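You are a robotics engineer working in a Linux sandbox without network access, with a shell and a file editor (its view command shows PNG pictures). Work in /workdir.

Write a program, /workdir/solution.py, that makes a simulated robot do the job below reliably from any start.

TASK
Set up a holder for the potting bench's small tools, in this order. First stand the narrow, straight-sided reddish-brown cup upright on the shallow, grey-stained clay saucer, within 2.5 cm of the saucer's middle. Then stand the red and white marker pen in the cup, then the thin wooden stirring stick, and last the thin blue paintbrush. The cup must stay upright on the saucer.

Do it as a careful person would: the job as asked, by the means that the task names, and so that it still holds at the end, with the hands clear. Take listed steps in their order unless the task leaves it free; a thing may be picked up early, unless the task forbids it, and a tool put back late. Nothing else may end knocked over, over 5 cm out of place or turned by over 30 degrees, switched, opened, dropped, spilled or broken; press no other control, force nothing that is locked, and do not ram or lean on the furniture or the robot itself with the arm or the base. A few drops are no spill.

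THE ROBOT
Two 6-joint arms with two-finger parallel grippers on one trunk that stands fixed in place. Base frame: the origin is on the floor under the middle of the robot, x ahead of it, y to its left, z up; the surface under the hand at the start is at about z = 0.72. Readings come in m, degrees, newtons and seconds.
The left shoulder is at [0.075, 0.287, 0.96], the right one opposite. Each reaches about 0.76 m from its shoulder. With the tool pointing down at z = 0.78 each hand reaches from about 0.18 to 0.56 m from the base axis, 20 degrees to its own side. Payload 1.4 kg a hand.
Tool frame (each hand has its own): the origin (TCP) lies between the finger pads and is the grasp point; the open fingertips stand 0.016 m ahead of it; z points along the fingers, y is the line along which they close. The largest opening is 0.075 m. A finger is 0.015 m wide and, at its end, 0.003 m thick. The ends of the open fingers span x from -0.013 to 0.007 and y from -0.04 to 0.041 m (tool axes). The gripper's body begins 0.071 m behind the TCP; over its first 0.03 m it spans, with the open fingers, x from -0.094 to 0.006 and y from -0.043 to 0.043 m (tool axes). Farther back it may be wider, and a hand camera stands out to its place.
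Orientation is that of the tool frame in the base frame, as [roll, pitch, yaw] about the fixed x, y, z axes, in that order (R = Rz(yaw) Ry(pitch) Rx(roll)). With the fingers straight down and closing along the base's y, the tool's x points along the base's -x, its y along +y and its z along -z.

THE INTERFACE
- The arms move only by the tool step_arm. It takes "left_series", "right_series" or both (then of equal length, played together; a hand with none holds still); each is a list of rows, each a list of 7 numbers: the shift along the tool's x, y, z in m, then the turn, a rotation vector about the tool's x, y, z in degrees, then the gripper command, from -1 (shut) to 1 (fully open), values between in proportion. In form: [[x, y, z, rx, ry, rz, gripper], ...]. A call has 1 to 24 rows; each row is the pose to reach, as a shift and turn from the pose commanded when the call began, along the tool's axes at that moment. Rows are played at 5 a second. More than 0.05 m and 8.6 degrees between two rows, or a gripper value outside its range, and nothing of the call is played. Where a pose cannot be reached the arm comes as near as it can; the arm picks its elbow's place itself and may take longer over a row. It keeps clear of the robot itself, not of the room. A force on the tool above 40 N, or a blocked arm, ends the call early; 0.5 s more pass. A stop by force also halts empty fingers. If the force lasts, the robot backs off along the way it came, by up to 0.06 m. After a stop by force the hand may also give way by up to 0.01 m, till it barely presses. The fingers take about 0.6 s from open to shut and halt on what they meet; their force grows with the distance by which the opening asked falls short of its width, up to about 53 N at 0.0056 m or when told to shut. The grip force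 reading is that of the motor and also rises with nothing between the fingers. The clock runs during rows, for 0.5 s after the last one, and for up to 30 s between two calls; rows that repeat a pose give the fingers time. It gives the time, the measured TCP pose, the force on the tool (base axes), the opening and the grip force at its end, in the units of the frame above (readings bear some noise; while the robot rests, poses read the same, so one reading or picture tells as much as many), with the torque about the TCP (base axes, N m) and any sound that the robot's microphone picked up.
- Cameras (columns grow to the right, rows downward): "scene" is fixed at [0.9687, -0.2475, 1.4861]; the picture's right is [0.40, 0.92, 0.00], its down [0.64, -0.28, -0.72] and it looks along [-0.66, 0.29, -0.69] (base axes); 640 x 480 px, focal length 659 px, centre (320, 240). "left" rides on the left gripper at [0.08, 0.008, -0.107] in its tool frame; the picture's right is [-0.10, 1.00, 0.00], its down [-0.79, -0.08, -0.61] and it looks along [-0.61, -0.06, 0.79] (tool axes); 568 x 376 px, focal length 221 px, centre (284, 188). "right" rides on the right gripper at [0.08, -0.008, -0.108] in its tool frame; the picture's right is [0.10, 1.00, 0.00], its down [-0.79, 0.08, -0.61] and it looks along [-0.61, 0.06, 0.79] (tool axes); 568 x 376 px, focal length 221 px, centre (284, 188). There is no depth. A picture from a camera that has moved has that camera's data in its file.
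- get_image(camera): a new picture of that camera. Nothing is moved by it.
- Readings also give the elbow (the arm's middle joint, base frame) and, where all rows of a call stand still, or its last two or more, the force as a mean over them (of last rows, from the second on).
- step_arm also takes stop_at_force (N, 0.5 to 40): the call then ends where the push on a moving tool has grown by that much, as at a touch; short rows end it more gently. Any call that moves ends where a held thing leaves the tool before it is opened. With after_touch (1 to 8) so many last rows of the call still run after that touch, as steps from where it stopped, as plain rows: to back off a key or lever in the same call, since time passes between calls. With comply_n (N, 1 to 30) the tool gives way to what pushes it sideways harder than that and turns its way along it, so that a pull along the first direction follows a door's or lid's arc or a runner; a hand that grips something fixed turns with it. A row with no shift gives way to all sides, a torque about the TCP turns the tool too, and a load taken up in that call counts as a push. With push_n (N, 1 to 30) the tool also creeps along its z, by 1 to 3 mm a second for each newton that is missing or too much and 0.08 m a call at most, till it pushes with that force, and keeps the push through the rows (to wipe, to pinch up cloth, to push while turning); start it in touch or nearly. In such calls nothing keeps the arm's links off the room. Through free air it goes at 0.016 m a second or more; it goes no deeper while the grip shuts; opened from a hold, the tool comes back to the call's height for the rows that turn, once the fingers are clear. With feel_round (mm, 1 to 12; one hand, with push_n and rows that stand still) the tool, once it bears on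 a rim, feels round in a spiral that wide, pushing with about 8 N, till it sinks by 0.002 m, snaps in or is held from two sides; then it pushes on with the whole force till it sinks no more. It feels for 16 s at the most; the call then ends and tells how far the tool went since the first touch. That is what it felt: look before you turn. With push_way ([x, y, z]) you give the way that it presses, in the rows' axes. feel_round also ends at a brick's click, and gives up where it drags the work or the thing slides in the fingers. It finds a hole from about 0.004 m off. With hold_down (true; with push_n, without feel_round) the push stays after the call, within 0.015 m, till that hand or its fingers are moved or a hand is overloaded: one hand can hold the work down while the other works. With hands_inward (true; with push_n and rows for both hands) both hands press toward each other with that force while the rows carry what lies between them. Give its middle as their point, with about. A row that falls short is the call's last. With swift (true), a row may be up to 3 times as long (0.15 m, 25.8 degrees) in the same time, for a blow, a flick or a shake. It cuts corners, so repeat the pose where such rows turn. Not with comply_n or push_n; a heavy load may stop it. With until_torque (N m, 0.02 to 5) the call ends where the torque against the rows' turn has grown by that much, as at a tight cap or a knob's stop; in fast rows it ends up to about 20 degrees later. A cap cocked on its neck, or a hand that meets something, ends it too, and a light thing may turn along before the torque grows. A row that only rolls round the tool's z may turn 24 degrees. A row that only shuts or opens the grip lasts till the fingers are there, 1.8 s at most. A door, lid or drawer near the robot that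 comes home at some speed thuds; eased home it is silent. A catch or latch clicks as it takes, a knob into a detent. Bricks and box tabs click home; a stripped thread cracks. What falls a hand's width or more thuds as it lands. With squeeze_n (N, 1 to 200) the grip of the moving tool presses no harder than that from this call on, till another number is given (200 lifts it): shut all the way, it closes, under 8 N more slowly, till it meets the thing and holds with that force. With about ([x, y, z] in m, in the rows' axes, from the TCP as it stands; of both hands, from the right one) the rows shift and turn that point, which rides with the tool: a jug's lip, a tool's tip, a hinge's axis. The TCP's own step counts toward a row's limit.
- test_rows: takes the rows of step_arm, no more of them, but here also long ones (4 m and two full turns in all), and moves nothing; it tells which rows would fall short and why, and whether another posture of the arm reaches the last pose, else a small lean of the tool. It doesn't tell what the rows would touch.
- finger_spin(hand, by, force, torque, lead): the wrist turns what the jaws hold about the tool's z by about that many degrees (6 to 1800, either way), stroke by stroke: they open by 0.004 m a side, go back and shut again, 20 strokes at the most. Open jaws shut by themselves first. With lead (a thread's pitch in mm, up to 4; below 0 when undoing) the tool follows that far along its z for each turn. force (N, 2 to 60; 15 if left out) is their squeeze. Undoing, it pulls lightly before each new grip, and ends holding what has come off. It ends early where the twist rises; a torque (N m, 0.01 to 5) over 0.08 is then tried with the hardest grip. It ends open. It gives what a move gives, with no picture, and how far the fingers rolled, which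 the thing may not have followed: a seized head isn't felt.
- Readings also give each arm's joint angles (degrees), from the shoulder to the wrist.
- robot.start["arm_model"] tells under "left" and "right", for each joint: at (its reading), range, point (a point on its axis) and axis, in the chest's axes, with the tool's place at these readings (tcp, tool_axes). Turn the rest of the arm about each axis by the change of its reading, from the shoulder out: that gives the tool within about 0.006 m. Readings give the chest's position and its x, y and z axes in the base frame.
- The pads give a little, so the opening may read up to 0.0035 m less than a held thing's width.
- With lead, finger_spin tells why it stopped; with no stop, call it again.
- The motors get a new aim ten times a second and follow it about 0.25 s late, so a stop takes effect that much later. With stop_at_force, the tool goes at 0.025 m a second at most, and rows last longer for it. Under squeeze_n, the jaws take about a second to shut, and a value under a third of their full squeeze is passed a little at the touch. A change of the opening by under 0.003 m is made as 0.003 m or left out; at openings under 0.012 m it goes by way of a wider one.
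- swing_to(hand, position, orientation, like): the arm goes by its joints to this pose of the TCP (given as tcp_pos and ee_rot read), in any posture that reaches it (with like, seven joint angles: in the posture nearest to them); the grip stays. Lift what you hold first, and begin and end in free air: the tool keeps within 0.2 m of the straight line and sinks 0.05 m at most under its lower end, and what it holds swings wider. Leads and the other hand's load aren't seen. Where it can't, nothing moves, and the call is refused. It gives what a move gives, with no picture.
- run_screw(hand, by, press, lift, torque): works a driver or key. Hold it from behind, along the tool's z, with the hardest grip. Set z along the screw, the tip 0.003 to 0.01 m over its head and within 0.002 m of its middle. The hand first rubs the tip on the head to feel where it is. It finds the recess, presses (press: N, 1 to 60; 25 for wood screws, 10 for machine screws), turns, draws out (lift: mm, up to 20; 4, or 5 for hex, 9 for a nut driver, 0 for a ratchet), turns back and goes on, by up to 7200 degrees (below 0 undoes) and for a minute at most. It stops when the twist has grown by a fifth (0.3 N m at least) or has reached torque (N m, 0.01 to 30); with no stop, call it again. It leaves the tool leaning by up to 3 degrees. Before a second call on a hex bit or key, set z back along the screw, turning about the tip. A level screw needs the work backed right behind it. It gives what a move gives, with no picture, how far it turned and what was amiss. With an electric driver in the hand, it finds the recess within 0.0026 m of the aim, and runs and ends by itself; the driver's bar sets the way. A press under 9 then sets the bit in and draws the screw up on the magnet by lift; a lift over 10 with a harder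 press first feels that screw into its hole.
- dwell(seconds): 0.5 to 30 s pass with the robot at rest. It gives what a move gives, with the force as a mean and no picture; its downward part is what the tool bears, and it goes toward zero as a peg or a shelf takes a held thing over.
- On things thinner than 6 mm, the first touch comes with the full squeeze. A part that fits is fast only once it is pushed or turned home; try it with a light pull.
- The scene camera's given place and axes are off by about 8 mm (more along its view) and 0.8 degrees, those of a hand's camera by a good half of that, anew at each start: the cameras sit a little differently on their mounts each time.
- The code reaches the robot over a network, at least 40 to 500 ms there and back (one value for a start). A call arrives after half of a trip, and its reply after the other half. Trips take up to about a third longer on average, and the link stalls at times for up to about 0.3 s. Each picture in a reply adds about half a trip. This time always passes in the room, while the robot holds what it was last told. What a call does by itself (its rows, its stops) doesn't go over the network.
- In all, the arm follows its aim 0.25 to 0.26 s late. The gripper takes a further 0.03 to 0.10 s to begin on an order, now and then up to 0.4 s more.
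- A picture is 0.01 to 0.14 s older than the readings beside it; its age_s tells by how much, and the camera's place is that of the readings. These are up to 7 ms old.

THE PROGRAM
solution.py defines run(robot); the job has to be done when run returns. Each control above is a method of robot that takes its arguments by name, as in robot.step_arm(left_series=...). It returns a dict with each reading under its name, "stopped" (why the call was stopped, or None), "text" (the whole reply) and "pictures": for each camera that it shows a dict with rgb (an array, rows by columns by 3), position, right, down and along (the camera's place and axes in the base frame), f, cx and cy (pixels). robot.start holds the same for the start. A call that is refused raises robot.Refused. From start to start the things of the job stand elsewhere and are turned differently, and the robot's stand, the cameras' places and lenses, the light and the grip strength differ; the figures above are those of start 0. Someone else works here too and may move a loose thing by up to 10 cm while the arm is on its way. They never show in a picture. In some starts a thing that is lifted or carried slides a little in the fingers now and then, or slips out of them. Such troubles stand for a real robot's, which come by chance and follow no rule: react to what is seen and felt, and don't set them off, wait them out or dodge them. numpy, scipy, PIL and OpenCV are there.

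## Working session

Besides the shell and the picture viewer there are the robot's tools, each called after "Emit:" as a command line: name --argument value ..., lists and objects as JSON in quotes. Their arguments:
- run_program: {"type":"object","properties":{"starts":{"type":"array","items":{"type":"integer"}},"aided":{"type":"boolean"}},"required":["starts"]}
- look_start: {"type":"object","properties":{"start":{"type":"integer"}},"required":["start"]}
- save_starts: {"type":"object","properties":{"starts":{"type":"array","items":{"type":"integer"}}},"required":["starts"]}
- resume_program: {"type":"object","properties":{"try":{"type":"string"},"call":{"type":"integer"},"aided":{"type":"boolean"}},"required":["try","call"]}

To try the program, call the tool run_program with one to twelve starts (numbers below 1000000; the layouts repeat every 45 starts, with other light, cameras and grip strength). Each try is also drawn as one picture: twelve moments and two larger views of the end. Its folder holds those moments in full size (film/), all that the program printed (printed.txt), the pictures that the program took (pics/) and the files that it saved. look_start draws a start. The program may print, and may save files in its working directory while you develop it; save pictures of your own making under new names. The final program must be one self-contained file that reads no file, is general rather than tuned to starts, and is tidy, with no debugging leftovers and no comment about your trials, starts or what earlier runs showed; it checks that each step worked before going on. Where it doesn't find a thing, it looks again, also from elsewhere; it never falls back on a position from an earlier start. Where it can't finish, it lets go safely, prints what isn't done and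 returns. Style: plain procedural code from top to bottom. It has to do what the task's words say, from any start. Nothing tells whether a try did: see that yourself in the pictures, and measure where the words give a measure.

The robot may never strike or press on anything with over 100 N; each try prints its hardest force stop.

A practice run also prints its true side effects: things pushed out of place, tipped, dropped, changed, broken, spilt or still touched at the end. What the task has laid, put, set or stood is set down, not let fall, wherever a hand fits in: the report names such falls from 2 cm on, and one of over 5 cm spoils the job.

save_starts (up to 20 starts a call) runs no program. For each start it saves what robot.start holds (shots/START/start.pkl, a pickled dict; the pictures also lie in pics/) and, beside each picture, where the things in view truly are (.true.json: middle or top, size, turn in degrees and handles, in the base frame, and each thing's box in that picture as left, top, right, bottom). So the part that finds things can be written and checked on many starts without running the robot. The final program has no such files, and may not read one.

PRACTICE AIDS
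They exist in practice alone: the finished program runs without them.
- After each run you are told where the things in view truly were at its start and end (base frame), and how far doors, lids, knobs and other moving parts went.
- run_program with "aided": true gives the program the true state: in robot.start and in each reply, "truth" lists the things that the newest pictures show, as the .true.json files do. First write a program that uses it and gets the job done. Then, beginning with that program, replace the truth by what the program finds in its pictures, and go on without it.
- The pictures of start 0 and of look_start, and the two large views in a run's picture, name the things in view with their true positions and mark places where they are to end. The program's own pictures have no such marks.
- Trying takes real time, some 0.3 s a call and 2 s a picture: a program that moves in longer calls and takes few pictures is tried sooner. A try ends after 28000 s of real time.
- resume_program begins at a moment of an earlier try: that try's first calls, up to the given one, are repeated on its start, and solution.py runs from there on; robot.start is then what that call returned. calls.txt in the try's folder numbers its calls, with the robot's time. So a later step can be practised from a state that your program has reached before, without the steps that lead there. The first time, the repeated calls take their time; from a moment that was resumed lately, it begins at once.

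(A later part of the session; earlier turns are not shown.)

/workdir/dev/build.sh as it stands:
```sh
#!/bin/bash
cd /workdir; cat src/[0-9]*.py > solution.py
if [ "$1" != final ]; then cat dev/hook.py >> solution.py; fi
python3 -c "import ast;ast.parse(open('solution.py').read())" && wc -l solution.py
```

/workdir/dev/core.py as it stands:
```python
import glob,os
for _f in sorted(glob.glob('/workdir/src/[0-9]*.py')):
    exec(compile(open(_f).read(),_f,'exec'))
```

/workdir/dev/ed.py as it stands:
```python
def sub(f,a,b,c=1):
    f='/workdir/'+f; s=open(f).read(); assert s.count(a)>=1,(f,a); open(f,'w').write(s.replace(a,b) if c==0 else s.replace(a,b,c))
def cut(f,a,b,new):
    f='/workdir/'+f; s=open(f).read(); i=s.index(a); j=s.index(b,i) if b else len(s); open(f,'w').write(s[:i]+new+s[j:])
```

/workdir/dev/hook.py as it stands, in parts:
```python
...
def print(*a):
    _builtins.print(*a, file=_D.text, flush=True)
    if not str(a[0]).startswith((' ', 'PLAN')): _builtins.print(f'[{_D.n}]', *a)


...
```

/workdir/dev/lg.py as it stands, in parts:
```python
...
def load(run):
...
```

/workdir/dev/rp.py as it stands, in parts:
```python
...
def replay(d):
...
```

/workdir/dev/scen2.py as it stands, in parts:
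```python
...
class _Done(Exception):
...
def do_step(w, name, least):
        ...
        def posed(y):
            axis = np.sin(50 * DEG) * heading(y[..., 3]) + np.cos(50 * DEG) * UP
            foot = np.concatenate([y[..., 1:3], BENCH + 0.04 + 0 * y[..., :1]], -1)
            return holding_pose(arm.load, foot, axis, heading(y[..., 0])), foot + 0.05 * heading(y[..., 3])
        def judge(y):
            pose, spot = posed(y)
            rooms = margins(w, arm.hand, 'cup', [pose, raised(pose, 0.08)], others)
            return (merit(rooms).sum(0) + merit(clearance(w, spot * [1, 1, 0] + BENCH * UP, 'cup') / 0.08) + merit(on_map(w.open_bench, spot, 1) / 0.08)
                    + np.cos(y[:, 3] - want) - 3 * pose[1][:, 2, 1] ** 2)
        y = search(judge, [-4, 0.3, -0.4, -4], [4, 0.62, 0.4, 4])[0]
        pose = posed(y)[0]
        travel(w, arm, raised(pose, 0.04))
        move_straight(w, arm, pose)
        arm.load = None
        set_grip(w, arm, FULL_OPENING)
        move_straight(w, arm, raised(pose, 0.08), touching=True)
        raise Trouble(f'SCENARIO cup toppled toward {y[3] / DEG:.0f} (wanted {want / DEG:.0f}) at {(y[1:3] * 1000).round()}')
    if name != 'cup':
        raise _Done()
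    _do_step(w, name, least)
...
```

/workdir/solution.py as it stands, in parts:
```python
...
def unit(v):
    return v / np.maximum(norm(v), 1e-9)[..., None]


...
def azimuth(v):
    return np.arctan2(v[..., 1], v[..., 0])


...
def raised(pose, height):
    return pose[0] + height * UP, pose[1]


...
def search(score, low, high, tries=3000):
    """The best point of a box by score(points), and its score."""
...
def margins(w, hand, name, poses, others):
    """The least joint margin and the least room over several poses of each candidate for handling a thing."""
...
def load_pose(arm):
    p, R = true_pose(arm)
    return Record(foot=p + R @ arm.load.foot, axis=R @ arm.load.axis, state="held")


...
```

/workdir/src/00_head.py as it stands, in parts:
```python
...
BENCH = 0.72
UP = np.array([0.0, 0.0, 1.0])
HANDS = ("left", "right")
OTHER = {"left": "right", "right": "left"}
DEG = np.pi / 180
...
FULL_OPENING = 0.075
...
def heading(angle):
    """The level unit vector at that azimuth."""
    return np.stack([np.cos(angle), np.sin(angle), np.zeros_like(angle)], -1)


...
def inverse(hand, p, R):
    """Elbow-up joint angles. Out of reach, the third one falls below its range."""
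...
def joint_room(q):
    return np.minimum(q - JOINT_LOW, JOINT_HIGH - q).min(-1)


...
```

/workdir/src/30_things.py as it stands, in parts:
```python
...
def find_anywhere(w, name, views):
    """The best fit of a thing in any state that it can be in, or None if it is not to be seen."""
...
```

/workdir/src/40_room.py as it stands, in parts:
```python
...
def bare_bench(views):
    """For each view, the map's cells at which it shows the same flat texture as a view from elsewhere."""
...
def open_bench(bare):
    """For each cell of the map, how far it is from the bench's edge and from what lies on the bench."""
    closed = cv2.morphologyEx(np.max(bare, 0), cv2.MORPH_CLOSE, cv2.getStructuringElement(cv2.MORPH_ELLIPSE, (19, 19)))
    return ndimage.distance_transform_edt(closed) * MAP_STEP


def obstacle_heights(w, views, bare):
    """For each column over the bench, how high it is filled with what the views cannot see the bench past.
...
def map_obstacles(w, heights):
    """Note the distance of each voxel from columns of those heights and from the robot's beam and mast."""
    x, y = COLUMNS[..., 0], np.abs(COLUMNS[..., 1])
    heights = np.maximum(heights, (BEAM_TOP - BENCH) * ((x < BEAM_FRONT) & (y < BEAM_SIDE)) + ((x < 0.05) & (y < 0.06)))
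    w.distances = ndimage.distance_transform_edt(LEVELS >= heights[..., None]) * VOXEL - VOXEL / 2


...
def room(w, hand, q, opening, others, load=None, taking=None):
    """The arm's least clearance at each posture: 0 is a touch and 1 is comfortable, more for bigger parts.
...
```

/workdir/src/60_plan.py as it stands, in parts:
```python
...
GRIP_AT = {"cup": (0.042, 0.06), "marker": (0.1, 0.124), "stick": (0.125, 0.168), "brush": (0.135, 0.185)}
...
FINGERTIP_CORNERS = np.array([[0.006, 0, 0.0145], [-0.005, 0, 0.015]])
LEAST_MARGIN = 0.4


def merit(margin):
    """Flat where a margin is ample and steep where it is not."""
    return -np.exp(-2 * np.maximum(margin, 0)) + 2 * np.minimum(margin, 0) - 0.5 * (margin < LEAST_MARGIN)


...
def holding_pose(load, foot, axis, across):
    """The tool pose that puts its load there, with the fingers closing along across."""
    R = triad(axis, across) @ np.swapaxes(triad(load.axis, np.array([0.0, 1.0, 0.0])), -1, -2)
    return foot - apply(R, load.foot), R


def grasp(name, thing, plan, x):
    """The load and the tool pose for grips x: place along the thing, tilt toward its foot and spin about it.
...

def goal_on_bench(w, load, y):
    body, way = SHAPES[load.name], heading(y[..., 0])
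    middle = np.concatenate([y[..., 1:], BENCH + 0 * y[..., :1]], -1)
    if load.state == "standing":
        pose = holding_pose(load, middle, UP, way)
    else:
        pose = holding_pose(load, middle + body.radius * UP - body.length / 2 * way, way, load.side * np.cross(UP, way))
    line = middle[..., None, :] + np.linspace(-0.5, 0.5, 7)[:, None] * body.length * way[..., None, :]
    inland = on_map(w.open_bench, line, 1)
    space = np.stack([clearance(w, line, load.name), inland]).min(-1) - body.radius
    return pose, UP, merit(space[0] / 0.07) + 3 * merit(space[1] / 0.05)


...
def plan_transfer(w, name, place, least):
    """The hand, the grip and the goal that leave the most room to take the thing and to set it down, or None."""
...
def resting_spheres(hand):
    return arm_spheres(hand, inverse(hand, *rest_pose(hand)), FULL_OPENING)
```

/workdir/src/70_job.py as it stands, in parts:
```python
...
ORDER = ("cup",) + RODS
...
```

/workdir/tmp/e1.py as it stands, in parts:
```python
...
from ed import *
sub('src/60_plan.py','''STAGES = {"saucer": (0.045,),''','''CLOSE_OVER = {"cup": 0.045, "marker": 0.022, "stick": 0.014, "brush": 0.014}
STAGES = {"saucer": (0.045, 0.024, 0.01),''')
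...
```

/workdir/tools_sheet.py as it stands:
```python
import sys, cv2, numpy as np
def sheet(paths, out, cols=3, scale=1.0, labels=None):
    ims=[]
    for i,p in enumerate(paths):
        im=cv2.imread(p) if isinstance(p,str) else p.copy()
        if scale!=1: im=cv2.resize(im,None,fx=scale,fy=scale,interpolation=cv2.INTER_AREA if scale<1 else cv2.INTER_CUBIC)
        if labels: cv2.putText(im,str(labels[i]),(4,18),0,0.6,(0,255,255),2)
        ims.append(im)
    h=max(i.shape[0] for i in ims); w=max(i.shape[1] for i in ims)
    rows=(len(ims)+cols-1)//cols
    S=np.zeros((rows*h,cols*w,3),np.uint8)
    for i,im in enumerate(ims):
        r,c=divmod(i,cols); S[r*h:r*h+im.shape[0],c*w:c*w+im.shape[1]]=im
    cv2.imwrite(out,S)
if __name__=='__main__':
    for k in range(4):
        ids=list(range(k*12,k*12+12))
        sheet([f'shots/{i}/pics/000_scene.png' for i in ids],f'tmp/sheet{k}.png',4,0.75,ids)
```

Emit:
run_program --starts '[600,601,602,603,604,605,606,607]' --aided true

```text
start 600: the program ran to its end; ended at 546 s after 172 calls; force stops 0; side effects: none; picture: runs/019_start600/film.png
truly, at the start (base frame, m): stick cup middle [0.652, -0.196, 0.76], turned 134.0 degrees; clay saucer middle [0.527, 0.034, 0.73], turned 123.0 degrees; marker pen middle [0.3, -0.229, 0.729], turned 55.0 degrees; stirring stick middle [0.579, 0.17, 0.724], turned -135.0 degrees; art brush middle [0.316, -0.005, 0.725], turned 56.0 degrees; rubber stamp middle [0.421, -0.23, 0.759], turned -144.0 degrees; ink pad middle [0.368, -0.353, 0.728], turned -135.0 degrees; dial middle [0.513, -0.322, 0.768], turned to 0.0 degrees (shut 0.0, open 355.0); kitchen timer middle [0.513, -0.322, 0.737], turned -135.0 degrees; index card middle [0.233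, -0.438, 0.721], turned -128.0 degrees; desk fan vanes middle [0.634, -0.527, 0.985], turned to 0.0 degrees (shut 0.0, open 180.0); mixing beaker middle [0.318, -0.601, 0.775], turned -135.0 degrees
truly, at the end (base frame, m): stick cup middle [0.529, 0.035, 0.765], turned 54.0 degrees; clay saucer middle [0.527, 0.034, 0.73], turned 123.0 degrees; marker pen middle [0.3, -0.229, 0.729], turned 55.0 degrees; stirring stick middle [0.579, 0.17, 0.724], turned -135.0 degrees; art brush middle [0.316, -0.005, 0.725], turned 56.0 degrees; index card middle [0.233, -0.438, 0.721], turned -128.0 degrees; ink pad middle [0.368, -0.353, 0.728], turned -135.0 degrees; rubber stamp middle [0.421, -0.23, 0.759], turned -144.0 degrees; sponge middle [0.12, -0.544, 0.736]; dial middle [0.513, -0.322, 0.768], turned to 0.0 degrees (shut 0.0, open 355.0); mixing beaker middle [0.318, -0.601, 0.775], turned -135.0 degrees; kitchen timer middle [0.513, -0.322, 0.737], turned -135.0 degrees
truly, parts that move: dial turns from 0 (shut) to 355 (open) degrees: 0 at the start, 0 to 0 on the way, 0 at the end; desk fan vanes turns from 0 (shut) to 180 (open) degrees: 0 at the start, 0 to 0 on the way, 0 at the end; bench scale tare button slides from 0 (shut) to 2 (open) mm: -0 at the start, -0 to -0 on the way, -0 at the end; desk fan speed dial turns from 0 (shut) to 120 (open) degrees: 0 at the start, 0 to 0 on the way, 0 at the end; printer print key slides from 0 (shut) to 4 (open) mm: -0 at the start, -0 to -0 on the way, -0 at the end; printer power key slides from 0 (shut) to 4 (open) mm: -0 at the start, -0 to -0 on the way, -0 at the end; thermostat dial turns from 0 (shut) to 180 (open) degrees: 0 at the start, 0 to 0 on the way, 0 at the end
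[49] Interrupted: the right arm stopped: stopped in row 9 (right hand): the held thing left the tool; the commanded pose is now the measured one.
[101] Interrupted: SCENARIO cup toppled toward 98 (wanted 97) at [ 403. -132.].
[131] ENDS lying q0.66 rev=False mouth az 97: l54 l34 bottom: r-16 r-15
[172] SCENARIO cup done
[172] END calls 172 sim 545s real 1088s cpu 192s peak 310MB

start 601: the program ran to its end; ended at 356 s after 120 calls; force stops 0; side effects: none; picture: runs/019_start601/film.png
truly, at the start (base frame, m): stick cup middle [0.714, -0.12, 0.76], turned -137.0 degrees; clay saucer middle [0.536, 0.055, 0.73], turned -33.0 degrees; marker pen middle [0.301, -0.11, 0.729], turned 88.0 degrees; stirring stick middle [0.579, 0.17, 0.724], turned -135.0 degrees; art brush middle [0.433, -0.008, 0.725], turned -53.0 degrees; rubber stamp middle [0.421, -0.23, 0.759], turned -144.0 degrees; ink pad middle [0.368, -0.353, 0.728], turned -135.0 degrees; dial middle [0.513, -0.322, 0.768], turned to 0.0 degrees (shut 0.0, open 355.0); kitchen timer middle [0.513, -0.322, 0.737], turned -135.0 degrees; index card middle [0.233, -0.438, 0.721], turned -128.0 degrees
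truly, at the end (base frame, m): stick cup middle [0.54, 0.055, 0.765], turned -101.0 degrees; clay saucer middle [0.536, 0.055, 0.73], turned -33.0 degrees; marker pen middle [0.301, -0.11, 0.729], turned 88.0 degrees; stirring stick middle [0.579, 0.17, 0.724], turned -135.0 degrees; art brush middle [0.433, -0.008, 0.725], turned -53.0 degrees; index card middle [0.233, -0.438, 0.721], turned -128.0 degrees; ink pad middle [0.368, -0.353, 0.728], turned -135.0 degrees; rubber stamp middle [0.421, -0.23, 0.759], turned -144.0 degrees; sponge middle [0.12, -0.544, 0.736]; dial middle [0.513, -0.322, 0.768], turned to 0.0 degrees (shut 0.0, open 355.0); mixing beaker middle [0.318, -0.601, 0.775], turned -135.0 degrees; kitchen timer middle [0.513, -0.322, 0.737], turned -135.0 degrees
truly, parts that move: dial turns from 0 (shut) to 355 (open) degrees: 0 at the start, 0 to 0 on the way, 0 at the end; bench scale tare button slides from 0 (shut) to 2 (open) mm: -0 at the start, -0 to -0 on the way, -0 at the end; desk fan vanes turns from 0 (shut) to 180 (open) degrees: 0 at the start, 0 to 0 on the way, 0 at the end; desk fan speed dial turns from 0 (shut) to 120 (open) degrees: 0 at the start, 0 to 0 on the way, 0 at the end; thermostat dial turns from 0 (shut) to 180 (open) degrees: 0 at the start, 0 to 0 on the way, 0 at the end; printer print key slides from 0 (shut) to 4 (open) mm: -0 at the start, -0 to -0 on the way, -0 at the end
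[51] Interrupted: SCENARIO cup toppled toward -54 (wanted -54) at [371. -79.].
[80] ENDS lying q0.50 rev=True mouth az -61: r29 bottom: l-20 l-16 l-16 r-19 r-19
[120] SCENARIO cup done
[120] END calls 120 sim 355s real 840s cpu 137s peak 309MB

start 602: the program ran to its end; ended at 651 s after 239 calls; force stops 0; side effects: none; picture: runs/019_start602/film.png
truly, at the start (base frame, m): stick cup middle [0.538, 0.206, 0.76], turned -22.0 degrees; clay saucer middle [0.533, -0.027, 0.73], turned -54.0 degrees; marker pen middle [0.629, -0.142, 0.729], turned -111.0 degrees; stirring stick middle [0.325, 0.084, 0.724], turned -45.0 degrees; art brush middle [0.486, -0.261, 0.725], turned -31.0 degrees; plant mister trigger middle [0.334, 0.588, 0.9], turned to -0.0 degrees (shut 0.0, open 20.0); plant mister middle [0.361, 0.573, 0.832], turned -30.0 degrees; sown seed pan middle [0.233, 0.488, 0.74], turned -42.0 degrees; potted many-leaved echeveria middle [0.139, 0.627, 0.767], turned -46.0 degrees; bench scale middle [0.403, 0.375, 0.729], turned -45.0 degrees; plant pot middle [0.318, 0.7, 0.755], turned -47.0 degrees; bench scale tare button middle [0.381, 0.275, 0.739], slid to -0.0 (shut 0.0, open 0.002); potted star-shaped haworthia middle [0.063, 0.686, 0.77], turned -47.0 degrees; plant pot middle [0.255, 0.764, 0.753], turned -39.0 degrees; hopper gate handle middle [0.418, 0.842, 0.859], slid to -0.0 (shut 0.0, open 0.04); thermostat dial middle [0.611, 0.459, 0.743], turned to 0.0 degrees (shut 0.0, open 180.0)
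truly, at the end (base frame, m): stick cup middle [0.534, -0.024, 0.765], turned -21.0 degrees; clay saucer middle [0.533, -0.027, 0.73], turned -54.0 degrees; marker pen middle [0.629, -0.142, 0.729], turned -111.0 degrees; stirring stick middle [0.325, 0.084, 0.724], turned -45.0 degrees; art brush middle [0.486, -0.261, 0.725], turned -31.0 degrees; bench scale tare button middle [0.381, 0.275, 0.739], slid to -0.0 (shut 0.0, open 0.002); sown seed pan middle [0.233, 0.488, 0.74], turned -42.0 degrees; bench scale middle [0.403, 0.375, 0.729], turned -45.0 degrees; plant mister middle [0.361, 0.573, 0.832], turned -30.0 degrees; potted many-leaved echeveria middle [0.139, 0.627, 0.767], turned -46.0 degrees
truly, parts that move: plant mister trigger turns from 0 (shut) to 20 (open) degrees: -0 at the start, -0 to -0 on the way, -0 at the end; bench scale tare button slides from 0 (shut) to 2 (open) mm: -0 at the start, -0 to -0 on the way, -0 at the end; hopper gate handle slides from 0 (shut) to 40 (open) mm: -0 at the start, -0 to -0 on the way, -0 at the end; thermostat dial turns from 0 (shut) to 180 (open) degrees: 0 at the start, 0 to 0 on the way, 0 at the end; propagator vent slides from 0 (shut) to 45 (open) mm: 0 at the start, 0 to 0 on the way, 0 at the end; dial turns from 0 (shut) to 355 (open) degrees: 0 at the start, 0 to 0 on the way, 0 at the end; printer power key slides from 0 (shut) to 4 (open) mm: -0 at the start, -0 to -0 on the way, -0 at the end; printer print key slides from 0 (shut) to 4 (open) mm: -0 at the start, -0 to -0 on the way, -0 at the end
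[49] Interrupted: SCENARIO cup toppled toward 32 (wanted 22) at [312. -67.].
[80] ENDS lying q0.54 rev=True mouth az 26: s58 s61 bottom: l-18 r-24 r-20 r-20 r-25
[147] Interrupted: the step with the cup has not worked.
[174] ENDS lying q0.55 rev=True mouth az 22: s46 s46 bottom: l-16 l-25 r-16 r-16
[239] SCENARIO cup done
[239] END calls 239 sim 651s real 1442s cpu 245s peak 304MB

start 603: the program ran to its end; ended at 463 s after 158 calls; force stops 0; side effects: none; picture: runs/019_start603/film.png
truly, at the start (base frame, m): stick cup middle [0.527, -0.138, 0.76], turned -58.0 degrees; clay saucer middle [0.502, 0.096, 0.73], turned -123.0 degrees; marker pen middle [0.368, -0.139, 0.729], turned -14.0 degrees; stirring stick middle [0.579, 0.17, 0.724], turned -135.0 degrees; art brush middle [0.297, -0.034, 0.725], turned -140.0 degrees; mixing beaker middle [0.318, -0.601, 0.775], turned -135.0 degrees; index card middle [0.233, -0.438, 0.721], turned -128.0 degrees; sponge middle [0.12, -0.544, 0.736]; ink pad middle [0.368, -0.353, 0.728], turned -135.0 degrees; dial middle [0.513, -0.322, 0.768], turned to 0.0 degrees (shut 0.0, open 355.0); desk fan vanes middle [0.634, -0.527, 0.985], turned to 0.0 degrees (shut 0.0, open 180.0); rubber stamp middle [0.421, -0.23, 0.759], turned -144.0 degrees; kitchen timer middle [0.513, -0.322, 0.737], turned -135.0 degrees; desk fan middle [0.613, -0.563, 0.919], turned 149.0 degrees
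truly, at the end (base frame, m): stick cup middle [0.506, 0.097, 0.765], turned 28.0 degrees; clay saucer middle [0.502, 0.096, 0.73], turned -123.0 degrees; marker pen middle [0.368, -0.139, 0.729], turned -14.0 degrees; stirring stick middle [0.579, 0.17, 0.724], turned -135.0 degrees; art brush middle [0.297, -0.034, 0.725], turned -140.0 degrees; index card middle [0.233, -0.438, 0.721], turned -128.0 degrees; ink pad middle [0.368, -0.353, 0.728], turned -135.0 degrees; rubber stamp middle [0.421, -0.23, 0.759], turned -144.0 degrees; sponge middle [0.12, -0.544, 0.736]; dial middle [0.513, -0.322, 0.768], turned to 0.0 degrees (shut 0.0, open 355.0); mixing beaker middle [0.318, -0.601, 0.775], turned -135.0 degrees; kitchen timer middle [0.513, -0.322, 0.737], turned -135.0 degrees
truly, parts that move: dial turns from 0 (shut) to 355 (open) degrees: 0 at the start, 0 to 0 on the way, 0 at the end; desk fan vanes turns from 0 (shut) to 180 (open) degrees: 0 at the start, 0 to 0 on the way, 0 at the end; bench scale tare button slides from 0 (shut) to 2 (open) mm: -0 at the start, -0 to -0 on the way, -0 at the end; desk fan speed dial turns from 0 (shut) to 120 (open) degrees: 0 at the start, 0 to 0 on the way, 0 at the end; thermostat dial turns from 0 (shut) to 180 (open) degrees: 0 at the start, 0 to 0 on the way, 0 at the end; printer print key slides from 0 (shut) to 4 (open) mm: -0 at the start, -0 to -0 on the way, -0 at the end; printer power key slides from 0 (shut) to 4 (open) mm: -0 at the start, -0 to -0 on the way, -0 at the end
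[37] Interrupted: the cup has moved.
[86] Interrupted: SCENARIO cup toppled toward 91 (wanted 80) at [ 300. -257.].
[118] ENDS lying q0.68 rev=False mouth az 89: l65 l42 l60 r42 r7 bottom: r-18
[158] SCENARIO cup done
[158] END calls 158 sim 463s real 1102s cpu 191s peak 306MB

start 604: the program ran to its end; ended at 429 s after 144 calls; force stops 0; side effects: none; picture: runs/019_start604/film.png
truly, at the start (base frame, m): stick cup middle [0.701, -0.025, 0.76], turned -68.0 degrees; clay saucer middle [0.513, -0.05, 0.73], turned -38.0 degrees; marker pen middle [0.418, -0.17, 0.729], turned 12.0 degrees; stirring stick middle [0.615, 0.135, 0.724], turned -135.0 degrees; art brush middle [0.349, -0.001, 0.725], turned 53.0 degrees; rubber stamp middle [0.456, -0.265, 0.759], turned -144.0 degrees; ink pad middle [0.403, -0.389, 0.728], turned -135.0 degrees; dial middle [0.548, -0.357, 0.768], turned to 0.0 degrees (shut 0.0, open 355.0); kitchen timer middle [0.548, -0.357, 0.737], turned -135.0 degrees; index card middle [0.269, -0.474, 0.721], turned -128.0 degrees
truly, at the end (base frame, m): stick cup middle [0.514, -0.05, 0.765], turned -138.0 degrees; clay saucer middle [0.513, -0.05, 0.73], turned -38.0 degrees; marker pen middle [0.418, -0.17, 0.729], turned 12.0 degrees; stirring stick middle [0.615, 0.135, 0.724], turned -135.0 degrees; art brush middle [0.349, -0.001, 0.725], turned 53.0 degrees; index card middle [0.269, -0.474, 0.721], turned -128.0 degrees; ink pad middle [0.403, -0.389, 0.728], turned -135.0 degrees; rubber stamp middle [0.456, -0.265, 0.759], turned -144.0 degrees; sponge middle [0.156, -0.58, 0.736]; dial middle [0.548, -0.357, 0.768], turned to 0.0 degrees (shut 0.0, open 355.0); mixing beaker middle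 [0.354, -0.636, 0.775], turned -135.0 degrees; kitchen timer middle [0.548, -0.357, 0.737], turned -135.0 degrees
truly, parts that move: dial turns from 0 (shut) to 355 (open) degrees: 0 at the start, 0 to 0 on the way, 0 at the end; bench scale tare button slides from 0 (shut) to 2 (open) mm: -0 at the start, -0 to -0 on the way, -0 at the end; desk fan vanes turns from 0 (shut) to 180 (open) degrees: 0 at the start, 0 to 0 on the way, 0 at the end; desk fan speed dial turns from 0 (shut) to 120 (open) degrees: 0 at the start, 0 to 0 on the way, 0 at the end; thermostat dial turns from 0 (shut) to 180 (open) degrees: 0 at the start, 0 to 0 on the way, 0 at the end; plant mister trigger turns from 0 (shut) to 20 (open) degrees: -0 at the start, -0 to -0 on the way, -0 at the end
[52] Interrupted: SCENARIO cup toppled toward -90 (wanted -103) at [ 300. -208.].
[82] ENDS lying q0.48 rev=True mouth az -90: bottom: s-17 l-13 l-15 r-14 r-9 r-13 s-17
[144] SCENARIO cup done
[144] END calls 144 sim 429s real 958s cpu 148s peak 299MB

start 605: the program ran to its end; ended at 440 s after 149 calls; force stops 0; side effects: none; picture: runs/019_start605/film.png
truly, at the start (base frame, m): stick cup middle [0.711, -0.042, 0.76], turned 97.0 degrees; clay saucer middle [0.568, 0.026, 0.73], turned 23.0 degrees; marker pen middle [0.301, -0.132, 0.729], turned 61.0 degrees; stirring stick middle [0.579, 0.17, 0.724], turned -135.0 degrees; art brush middle [0.396, -0.006, 0.725], turned 121.0 degrees; rubber stamp middle [0.421, -0.23, 0.759], turned -144.0 degrees; ink pad middle [0.368, -0.353, 0.728], turned -135.0 degrees; dial middle [0.513, -0.322, 0.768], turned to 0.0 degrees (shut 0.0, open 355.0); kitchen timer middle [0.513, -0.322, 0.737], turned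 -135.0 degrees; index card middle [0.233, -0.438, 0.721], turned -128.0 degrees
truly, at the end (base frame, m): stick cup middle [0.572, 0.023, 0.765], turned 57.0 degrees; clay saucer middle [0.568, 0.026, 0.73], turned 23.0 degrees; marker pen middle [0.301, -0.132, 0.729], turned 61.0 degrees; stirring stick middle [0.579, 0.17, 0.724], turned -135.0 degrees; art brush middle [0.396, -0.006, 0.725], turned 121.0 degrees; index card middle [0.233, -0.438, 0.721], turned -128.0 degrees; ink pad middle [0.368, -0.353, 0.728], turned -135.0 degrees; rubber stamp middle [0.421, -0.23, 0.759], turned -144.0 degrees; sponge middle [0.12, -0.544, 0.736]; dial middle [0.513, -0.322, 0.768], turned to 0.0 degrees (shut 0.0, open 355.0); mixing beaker middle [0.318, -0.601, 0.775], turned -135.0 degrees; kitchen timer middle [0.513, -0.322, 0.737], turned -135.0 degrees
truly, parts that move: dial turns from 0 (shut) to 355 (open) degrees: 0 at the start, 0 to 0 on the way, 0 at the end; bench scale tare button slides from 0 (shut) to 2 (open) mm: -0 at the start, -0 to -0 on the way, -0 at the end; desk fan vanes turns from 0 (shut) to 180 (open) degrees: 0 at the start, 0 to 0 on the way, 0 at the end; desk fan speed dial turns from 0 (shut) to 120 (open) degrees: 0 at the start, 0 to 0 on the way, 0 at the end; propagator vent slides from 0 (shut) to 45 (open) mm: 0 at the start, 0 to 0 on the way, 0 at the end; printer print key slides from 0 (shut) to 4 (open) mm: -0 at the start, -0 to -0 on the way, -0 at the end; propagator lid turns from 0 (shut) to 105 (open) degrees: -0 at the start, -0 to -0 on the way, -0 at the end; thermostat dial turns from 0 (shut) to 180 (open) degrees: 0 at the start, 0 to 0 on the way, 0 at the end
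[54] Interrupted: SCENARIO cup toppled toward -88 (wanted -95) at [ 557. -116.].
[83] ENDS lying q0.56 rev=False mouth az -88: r36 bottom: s-17 l-11 l-7 r-7 r-15 s-16
[149] SCENARIO cup done
[149] END calls 149 sim 439s real 981s cpu 158s peak 304MB

start 606: the program ran to its end; ended at 852 s after 301 calls; force stops 0; side effects: none; picture: runs/019_start606/film.png
truly, at the start (base frame, m): stick cup middle [0.598, -0.262, 0.76], turned 179.0 degrees; clay saucer middle [0.502, -0.074, 0.73], turned 52.0 degrees; marker pen middle [0.305, -0.281, 0.729], turned -81.0 degrees; stirring stick middle [0.579, 0.099, 0.724], turned -135.0 degrees; art brush middle [0.268, -0.036, 0.725], turned 37.0 degrees; index card middle [0.233, -0.509, 0.721], turned -128.0 degrees; sponge middle [0.12, -0.615, 0.736]; mixing beaker middle [0.318, -0.672, 0.775], turned -135.0 degrees; ink pad middle [0.368, -0.424, 0.728], turned -135.0 degrees; rubber stamp middle [0.421, -0.301, 0.759], turned -144.0 degrees; dial middle [0.513, -0.392, 0.768], turned to 0.0 degrees (shut 0.0, open 355.0); kitchen timer middle [0.513, -0.392, 0.737], turned -135.0 degrees; desk fan middle [0.613, -0.633, 0.919], turned 149.0 degrees
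truly, at the end (base frame, m): stick cup middle [0.508, -0.075, 0.765], turned 165.0 degrees; clay saucer middle [0.502, -0.074, 0.73], turned 52.0 degrees; marker pen middle [0.305, -0.281, 0.729], turned -81.0 degrees; stirring stick middle [0.579, 0.099, 0.724], turned -135.0 degrees; art brush middle [0.268, -0.036, 0.725], turned 37.0 degrees; ink pad middle [0.368, -0.424, 0.728], turned -135.0 degrees; rubber stamp middle [0.421, -0.301, 0.759], turned -144.0 degrees; index card middle [0.233, -0.509, 0.721], turned -128.0 degrees; dial middle [0.513, -0.392, 0.768], turned to 0.0 degrees (shut 0.0, open 355.0); sponge middle [0.12, -0.615, 0.736]; kitchen timer middle [0.513, -0.392, 0.737], turned -135.0 degrees
truly, parts that move: dial turns from 0 (shut) to 355 (open) degrees: 0 at the start, 0 to 0 on the way, 0 at the end; bench scale tare button slides from 0 (shut) to 2 (open) mm: -0 at the start, -0 to -0 on the way, -0 at the end; desk fan vanes turns from 0 (shut) to 180 (open) degrees: 0 at the start, 0 to 0 on the way, 0 at the end; desk fan speed dial turns from 0 (shut) to 120 (open) degrees: 0 at the start, 0 to 0 on the way, 0 at the end; printer print key slides from 0 (shut) to 4 (open) mm: -0 at the start, -0 to -0 on the way, -0 at the end; printer power key slides from 0 (shut) to 4 (open) mm: -0 at the start, -0 to -0 on the way, -0 at the end; thermostat dial turns from 0 (shut) to 180 (open) degrees: 0 at the start, 0 to 0 on the way, 0 at the end
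[49] Interrupted: SCENARIO cup toppled toward -4 (wanted 3) at [ 300. -128.].
[78] ENDS lying q0.59 rev=True mouth az -7: s26 s26 bottom: l-29 l-17 l-14 r-22 r-23 r-22
[110] Interrupted: the left arm stopped: stopped in row 8 (left hand): the held thing left the tool; the commanded pose is now the measured one.
[143] ENDS lying q0.59 rev=True mouth az 12: bottom: l-17 l-15 r-20 r-16 r-12
[211] Interrupted: the step with the cup has not worked.
[238] ENDS lying q0.58 rev=False mouth az -134: r31 bottom: l-12 l-12
[301] SCENARIO cup done
[301] END calls 301 sim 852s real 1826s cpu 325s peak 300MB

start 607: the program ran to its end; ended at 774 s after 283 calls; force stops 0; side effects: none; picture: runs/019_start607/film.png
truly, at the start (base frame, m): stick cup middle [0.563, -0.102, 0.76], turned 76.0 degrees; clay saucer middle [0.504, 0.073, 0.73], turned 37.0 degrees; marker pen middle [0.353, -0.04, 0.729], turned 27.0 degrees; stirring stick middle [0.579, 0.17, 0.724], turned -135.0 degrees; art brush middle [0.306, 0.033, 0.725], turned 54.0 degrees; rubber stamp middle [0.421, -0.23, 0.759], turned -144.0 degrees; ink pad middle [0.368, -0.353, 0.728], turned -135.0 degrees; dial middle [0.513, -0.322, 0.768], turned to 0.0 degrees (shut 0.0, open 355.0); kitchen timer middle [0.513, -0.322, 0.737], turned -135.0 degrees; index card middle [0.233, -0.438, 0.721], turned -128.0 degrees
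truly, at the end (base frame, m): stick cup middle [0.505, 0.072, 0.765], turned 22.0 degrees; clay saucer middle [0.504, 0.073, 0.73], turned 37.0 degrees; marker pen middle [0.353, -0.04, 0.729], turned 27.0 degrees; stirring stick middle [0.579, 0.17, 0.724], turned -135.0 degrees; art brush middle [0.306, 0.033, 0.725], turned 54.0 degrees; index card middle [0.233, -0.438, 0.721], turned -128.0 degrees; ink pad middle [0.368, -0.353, 0.728], turned -135.0 degrees; rubber stamp middle [0.421, -0.23, 0.759], turned -144.0 degrees; sponge middle [0.12, -0.544, 0.736]; dial middle [0.513, -0.322, 0.768], turned to 0.0 degrees (shut 0.0, open 355.0); mixing beaker middle [0.318, -0.601, 0.775], turned -135.0 degrees; kitchen timer middle [0.513, -0.322, 0.737], turned -135.0 degrees
truly, parts that move: dial turns from 0 (shut) to 355 (open) degrees: 0 at the start, 0 to 0 on the way, 0 at the end; bench scale tare button slides from 0 (shut) to 2 (open) mm: -0 at the start, -0 to -0 on the way, -0 at the end; desk fan vanes turns from 0 (shut) to 180 (open) degrees: 0 at the start, 0 to 0 on the way, 0 at the end; desk fan speed dial turns from 0 (shut) to 120 (open) degrees: 0 at the start, 0 to 0 on the way, 0 at the end; thermostat dial turns from 0 (shut) to 180 (open) degrees: 0 at the start, 0 to 0 on the way, 0 at the end; printer print key slides from 0 (shut) to 4 (open) mm: -0 at the start, -0 to -0 on the way, -0 at the end; printer power key slides from 0 (shut) to 4 (open) mm: -0 at the start, -0 to -0 on the way, -0 at the end
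[44] Interrupted: the right arm stopped: stopped in row 10 (right hand): the held thing left the tool; the commanded pose is now the measured one.
[94] Interrupted: SCENARIO cup toppled toward 11 (wanted 11) at [ 300. -161.].
[123] ENDS lying q0.71 rev=False mouth az 7: s74 s73 bottom: r-25 r-19
[187] Interrupted: the step with the cup has not worked.
[214] ENDS lying q0.61 rev=True mouth az -1: s54 s55 bottom: l-15 l-21 r-16 r-20 r-23 r-17 r-19
[283] SCENARIO cup done
[283] END calls 283 sim 774s real 1552s cpu 284s peak 301MB
```

```bash
cd /workdir && dev/build.sh final && for s in 602 604 605 606 607; do echo == $s; grep -E "^PLAN|ENDS|Interr" runs/019_start$s/dev.txt | cut -c1-120; done
```

```text
1441 solution.py
== 602
PLAN cup to saucer left side1 flipFalse v-0.00 s60 tilt50 spin11 goal55[] 6.1s
Interrupted: SCENARIO cup toppled toward 32 (wanted 22) at [312. -67.].
ENDS lying q0.54 rev=True mouth az 26: s58 s61 bottom: l-18 r-24 r-20 r-20 r-25
PLAN cup to saucer none
PLAN cup to bench left side1 flipFalse v-0.47 s47 tilt-36 spin-1 goal9[498.5 158.5] 3.6s
PLAN cup to saucer none
PLAN cup to bench left side1 flipFalse v-0.50 s47 tilt-36 spin1 goal9[498.3 159. ] 2.6s
PLAN cup to saucer none
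PLAN cup to bench left side1 flipFalse v-0.76 s29 tilt-15 spin1 goal-90[256.6 175.1] 5.0s
Interrupted: the step with the cup has not worked.
ENDS lying q0.55 rev=True mouth az 22: s46 s46 bottom: l-16 l-25 r-16 r-16
PLAN cup to saucer none
PLAN cup to bench left side1 flipFalse v-0.94 s29 tilt-5 spin-2 goal-69[371.6 -58.1] 2.6s
PLAN cup to saucer right side-1 flipFalse v-0.08 s60 tilt36 spin0 goal-130[] 3.3s
== 604
PLAN cup to saucer right side1 flipFalse v-0.43 s60 tilt32 spin18 goal101[] 11.0s
Interrupted: SCENARIO cup toppled toward -90 (wanted -103) at [ 300. -208.].
ENDS lying q0.48 rev=True mouth az -90: bottom: s-17 l-13 l-15 r-14 r-9 r-13 s-17
PLAN cup to saucer none
PLAN cup to bench right side-1 flipFalse v-1.35 s35 tilt1 spin-1 goal-137[ 336.9 -115.9] 9.5s
PLAN cup to saucer right side-1 flipFalse v-0.14 s57 tilt38 spin-0 goal227[] 5.1s
== 605
PLAN cup to saucer right side1 flipFalse v-0.45 s60 tilt32 spin22 goal125[] 4.3s
Interrupted: SCENARIO cup toppled toward -88 (wanted -95) at [ 557. -116.].
ENDS lying q0.56 rev=False mouth az -88: r36 bottom: s-17 l-11 l-7 r-7 r-15 s-16
PLAN cup to saucer none
PLAN cup to bench right side-1 flipFalse v-0.83 s48 tilt27 spin1 goal-129[439.  144.2] 3.1s
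PLAN cup to saucer left side1 flipFalse v-0.13 s60 tilt35 spin-1 goal62[] 4.7s
== 606
PLAN cup to saucer right side1 flipFalse v-0.00 s60 tilt52 spin-23 goal116[] 7.8s
Interrupted: SCENARIO cup toppled toward -4 (wanted 3) at [ 300. -128.].
ENDS lying q0.59 rev=True mouth az -7: s26 s26 bottom: l-29 l-17 l-14 r-22 r-23 r-22
PLAN cup to saucer none
PLAN cup to bench right side1 flipFalse v-0.65 s48 tilt-30 spin-1 goal21[450.1  82.2] 5.1s
PLAN cup to saucer none
PLAN cup to bench left side1 flipFalse v-0.63 s55 tilt-17 spin0 goal20[450.2  81.9] 4.8s
Interrupted: the left arm stopped: stopped in row 8 (left hand): the held thing left the tool; the commanded pose is now
ENDS lying q0.59 rev=True mouth az 12: bottom: l-17 l-15 r-20 r-16 r-12
PLAN cup to saucer none
PLAN cup to bench left side1 flipFalse v-0.79 s55 tilt-34 spin0 goal-138[ 295.6 -117.3] 5.0s
PLAN cup to saucer none
PLAN cup to bench right side-1 flipFalse v-0.46 s54 tilt-12 spin-0 goal-141[ 295.1 -118.4] 3.8s
PLAN cup to saucer none
PLAN cup to bench left side1 flipFalse v-0.46 s39 tilt-30 spin0 goal-140[ 295.1 -118.3] 5.5s
Interrupted: the step with the cup has not worked.
ENDS lying q0.58 rev=False mouth az -134: r31 bottom: l-12 l-12
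PLAN cup to saucer none
PLAN cup to bench left side-1 flipFalse v-1.06 s29 tilt-3 spin-1 goal54[437.3  96.1] 5.3s
PLAN cup to saucer left side1 flipFalse v-0.23 s52 tilt37 spin-2 goal59[] 3.0s
== 607
PLAN cup to saucer right side1 flipFalse v-0.01 s60 tilt48 spin13 goal146[] 12.4s
Interrupted: the right arm stopped: stopped in row 10 (right hand): the held thing left the tool; the commanded pose is 
PLAN cup to saucer right side1 flipFalse v-0.04 s45 tilt50 spin-40 goal-213[] 5.0s
Interrupted: SCENARIO cup toppled toward 11 (wanted 11) at [ 300. -161.].
ENDS lying q0.71 rev=False mouth az 7: s74 s73 bottom: r-25 r-19
PLAN cup to saucer none
PLAN cup to bench right side1 flipFalse v-0.62 s56 tilt-28 spin2 goal-42[ 505.9 -110.7] 3.2s
PLAN cup to saucer none
PLAN cup to bench right side1 flipFalse v-0.52 s42 tilt-27 spin-0 goal-2[513.8 -88.5] 3.8s
PLAN cup to saucer none
PLAN cup to bench right side1 flipFalse v-0.87 s29 tilt-13 spin0 goal-1[514.3 -88.7] 4.8s
Interrupted: the step with the cup has not worked.
ENDS lying q0.61 rev=True mouth az -1: s54 s55 bottom: l-15 l-21 r-16 r-20 r-23 r-17 r-19
PLAN cup to saucer none
PLAN cup to bench right side1 flipFalse v-1.10 s60 tilt-36 spin-3 goal29[ 346.9 -148.8] 3.3s
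PLAN cup to saucer left side-1 flipFalse v-0.61 s60 tilt33 spin-7 goal-185[] 2.8s
```

```bash
cd /workdir && cat > dev/t_lay.py <<'E'
import sys; sys.path.insert(0,'/workdir/dev')
from lg import *
w=Record(arms={h:Record(offset=np.zeros(6)) for h in HANDS},tried_grips=[],things={})
map_obstacles(w,0)
w.things['saucer']=Record(foot=np.array([0.5,0.17,BENCH]),axis=UP,state='standing')
y=float(sys.argv[1])
for x in (0.3,0.38,0.46,0.56):
    s=f'x{x} y{y}:'
    for az in range(-180,180,45):
        a=heading(np.array(az*DEG)); w.things['cup']=Record(foot=np.array([x,y,BENCH+0.03])-0.04*a,axis=a,state='lying')
        p=plan_transfer(w,'cup','saucer',0.4); s+=f' {az}:'+(f'{p.value:.1f}' if p else '--')
    print(s,flush=True)
E
export OMP_NUM_THREADS=1 OPENBLAS_NUM_THREADS=1; (python3 dev/t_lay.py -0.2 > tmp/r1.txt &); python3 dev/t_lay.py -0.03; sleep 8; cat tmp/r1.txt
```

```text
x0.3 y-0.03: -180:-- -135:-- -90:-- -45:-0.1 0:-0.8 45:-0.1 90:-0.1 135:--
x0.38 y-0.03: -180:-0.1 -135:-0.2 -90:-- -45:-0.2 0:-- 45:-0.2 90:-0.1 135:-0.1
x0.46 y-0.03: -180:-0.1 -135:-0.2 -90:-0.4 -45:-0.8 0:-- 45:-0.6 90:-0.1 135:-0.0
x0.56 y-0.03: -180:-0.1 -135:-- -90:-0.3 -45:-- 0:-- 45:-- 90:-0.4 135:-0.1
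x0.3 y-0.2: -180:-- -135:-- -90:-0.1 -45:-0.1 0:-0.4 45:-0.2 90:-0.1 135:--
x0.38 y-0.2: -180:-1.0 -135:-- -90:-0.1 -45:-0.3 0:-- 45:-- 90:-0.1 135:-0.1
x0.46 y-0.2: -180:-0.7 -135:-- -90:-0.1 -45:-1.0 0:-- 45:-- 90:-0.3 135:-0.1
x0.56 y-0.2: -180:-- -135:-- -90:-0.1 -45:-- 0:-- 45:-- 90:-- 135:-0.4
```

```bash
cd /workdir && python3 - <<'E'
import sys; sys.path.insert(0,'dev')
from ed import *
sub('src/60_plan.py','''def goal_on_bench(w, load, y):''','''def righting_margin(w, foot, way):
    """How easily the hand nearer to the saucer can take a cup that lies so by its mouth, as it must to stand it up."""
    hand, found = HANDS[int(w.things["saucer"].foot[1] < 0)], []
    for side in (1, -1):
        axis = np.array([-side * np.cos(RIGHTING_TILT), 0, -np.sin(RIGHTING_TILT)])
        q = inverse(hand, *holding_pose(Record(foot=-GRIP_AT["cup"][1] * axis, axis=axis), foot, way, side * np.cross(UP, way)))
        space = room(w, hand, q, FULL_OPENING, resting_spheres(OTHER[hand]), taking="cup")
        found.append(np.minimum(joint_room(q + w.arms[hand].offset) / (15 * DEG), space))
    return np.max(found, 0)


def goal_on_bench(w, load, y):''')
sub('src/60_plan.py','''    return pose, UP, merit(space[0] / 0.07) + 3 * merit(space[1] / 0.05)
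''','''    value = merit(space[0] / 0.07) + 3 * merit(space[1] / 0.05)
    if (load.name, load.state) == ("cup", "lying"):
        value = value + 0.5 * merit(righting_margin(w, middle + body.radius * UP - body.length / 2 * way, way).clip(0))
    return pose, UP, value
''')
sub('src/60_plan.py','''LEAST_MARGIN = 0.4
''','''RIGHTING_TILT = 38 * DEG
LEAST_MARGIN = 0.4
''')
E
cat > dev/t_lay2.py <<'E'
import sys; sys.path.insert(0,'/workdir/dev')
from rp import *
import time
for d in sys.argv[1:]:
    w,views,_=next(replay(d))
    for n in ('saucer',)+ORDER: w.things[n]=find_anywhere(w,n,views)
    bare=bare_bench(views); w.open_bench=open_bench(bare); map_obstacles(w,obstacle_heights(w,views,bare))
    for a in w.arms.values(): a.offset=np.zeros(6)
    mid=(w.things['cup'].foot+w.things['saucer'].foot)/2-[0.03,0.03,0]
    for az in (0,60,-60):
        a=heading(np.array(az*DEG)); w.things['cup']=Record(foot=mid+0.03*UP-0.04*a,axis=a,state='lying'); w.tried_grips=[]
        s=f'{d[-3:]} {mid[:2]} az{az}:'; t=time.time()
        for k in range(4):
            p=plan_transfer(w,'cup','saucer',0.4)
            if p: s+=f' saucer {p.hand} {p.value:.1f}'; break
            p=plan_transfer(w,'cup','bench',0.4)
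            if not p: s+=' none'; break
            w.tried_grips.append(grasp('cup',w.things['cup'],p,p.grip)[1])
            a=heading(p.goal[0]); w.things['cup']=Record(foot=np.r_[p.goal[1:],BENCH+0.03]-0.04*a,axis=a,state='lying')
            s+=f' bench {p.hand} {p.value:.1f} {p.goal[0]/DEG:.0f} {p.goal[1:]};'
        print(s,f'{time.time()-t:.0f}s',flush=True)
E
export OMP_NUM_THREADS=1 OPENBLAS_NUM_THREADS=1; (python3 dev/t_lay2.py runs/019_start60{2,6,4} > tmp/r1.txt 2>&1 &); python3 dev/t_lay2.py runs/019_start60{7,5} keep/018_start567; sleep 25; cat tmp/r1.txt
```

```text
607 [ 0.51 -0.04] az0: bench right -0.6 43 [ 0.32 -0.16]; saucer left -0.1 13s
607 [ 0.51 -0.04] az60: bench right -0.5 43 [ 0.32 -0.16]; saucer left -0.1 14s
607 [ 0.51 -0.04] az-60: saucer right -0.5 3s
605 [ 0.61 -0.04] az0: bench right -0.6 56 [0.44 0.14]; saucer left -0.3 10s
605 [ 0.61 -0.04] az60: bench right -0.6 58 [0.44 0.14]; saucer left -0.2 10s
605 [ 0.61 -0.04] az-60: none 8s
567 [ 0.44 -0.03] az0: bench right -0.5 80 [ 0.27 -0.18]; saucer left -0.0 11s
567 [ 0.44 -0.03] az60: saucer left -0.1 3s
567 [ 0.44 -0.03] az-60: saucer right -0.2 4s
602 [0.51 0.06] az0: bench left -0.4 -72 [ 0.37 -0.06]; saucer right -0.1 12s
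602 [0.51 0.06] az60: saucer left -0.8 3s
602 [0.51 0.06] az-60: bench left -0.4 -75 [ 0.37 -0.05]; saucer right -0.1 11s
606 [ 0.52 -0.2 ] az0: bench right -0.6 100 [ 0.34 -0.12]; saucer left -0.2 11s
606 [ 0.52 -0.2 ] az60: bench right -0.6 -40 [ 0.32 -0.14]; saucer right -0.2 13s
606 [ 0.52 -0.2 ] az-60: bench right -0.6 -40 [ 0.33 -0.14]; saucer right -0.2 13s
604 [ 0.58 -0.07] az0: bench right -0.5 90 [ 0.26 -0.22]; saucer right -0.1 13s
604 [ 0.58 -0.07] az60: bench right -0.4 91 [ 0.26 -0.22]; saucer right -0.1 15s
```

```bash
cd /workdir && python3 - <<'E'
import sys; sys.path.insert(0,'dev')
from ed import *
sub('dev/scen2.py','''        y = search(judge, [-4, 0.3, -0.4, -4], [4, 0.62, 0.4, 4])[0]
''','''        S = w.things['saucer'].foot
        to = unit((S - load_pose(arm).foot) * [1, 1, 0])
        gap = rng.choice([0.02, 0.05, 0.08, 0.11, 1, 1])
        if gap < 1:
            c, want = S - gap * to, azimuth(to)
            def judge(y):
                pose, spot = posed(y)
                rooms = margins(w, arm.hand, 'cup', [raised(pose, 0.015), raised(pose, 0.08)], others)
                return merit(rooms).sum(0) + np.cos(y[:, 3] - want) - 3 * pose[1][:, 2, 1] ** 2
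            y = search(judge, [-4, c[0] - 0.003, c[1] - 0.003, -4], [4, c[0] + 0.003, c[1] + 0.003, 4])[0]
        else:
            y = search(judge, [-4, 0.4, -0.4, -4], [4, 0.62, 0.4, 4])[0]
        print('SCENARIO gap', gap)
''')
sub('dev/scen2.py','''        pose = posed(y)[0]
''','''        pose = raised(posed(y)[0], 0.012 * (gap < 1))
''')
E
dev/build.sh && cat dev/scen2.py >> solution.py && python3 -c "import ast;ast.parse(open('solution.py').read())"; rm -f runs/0{09,10,12}_*/log.pkl
```

```text
1574 solution.py
```

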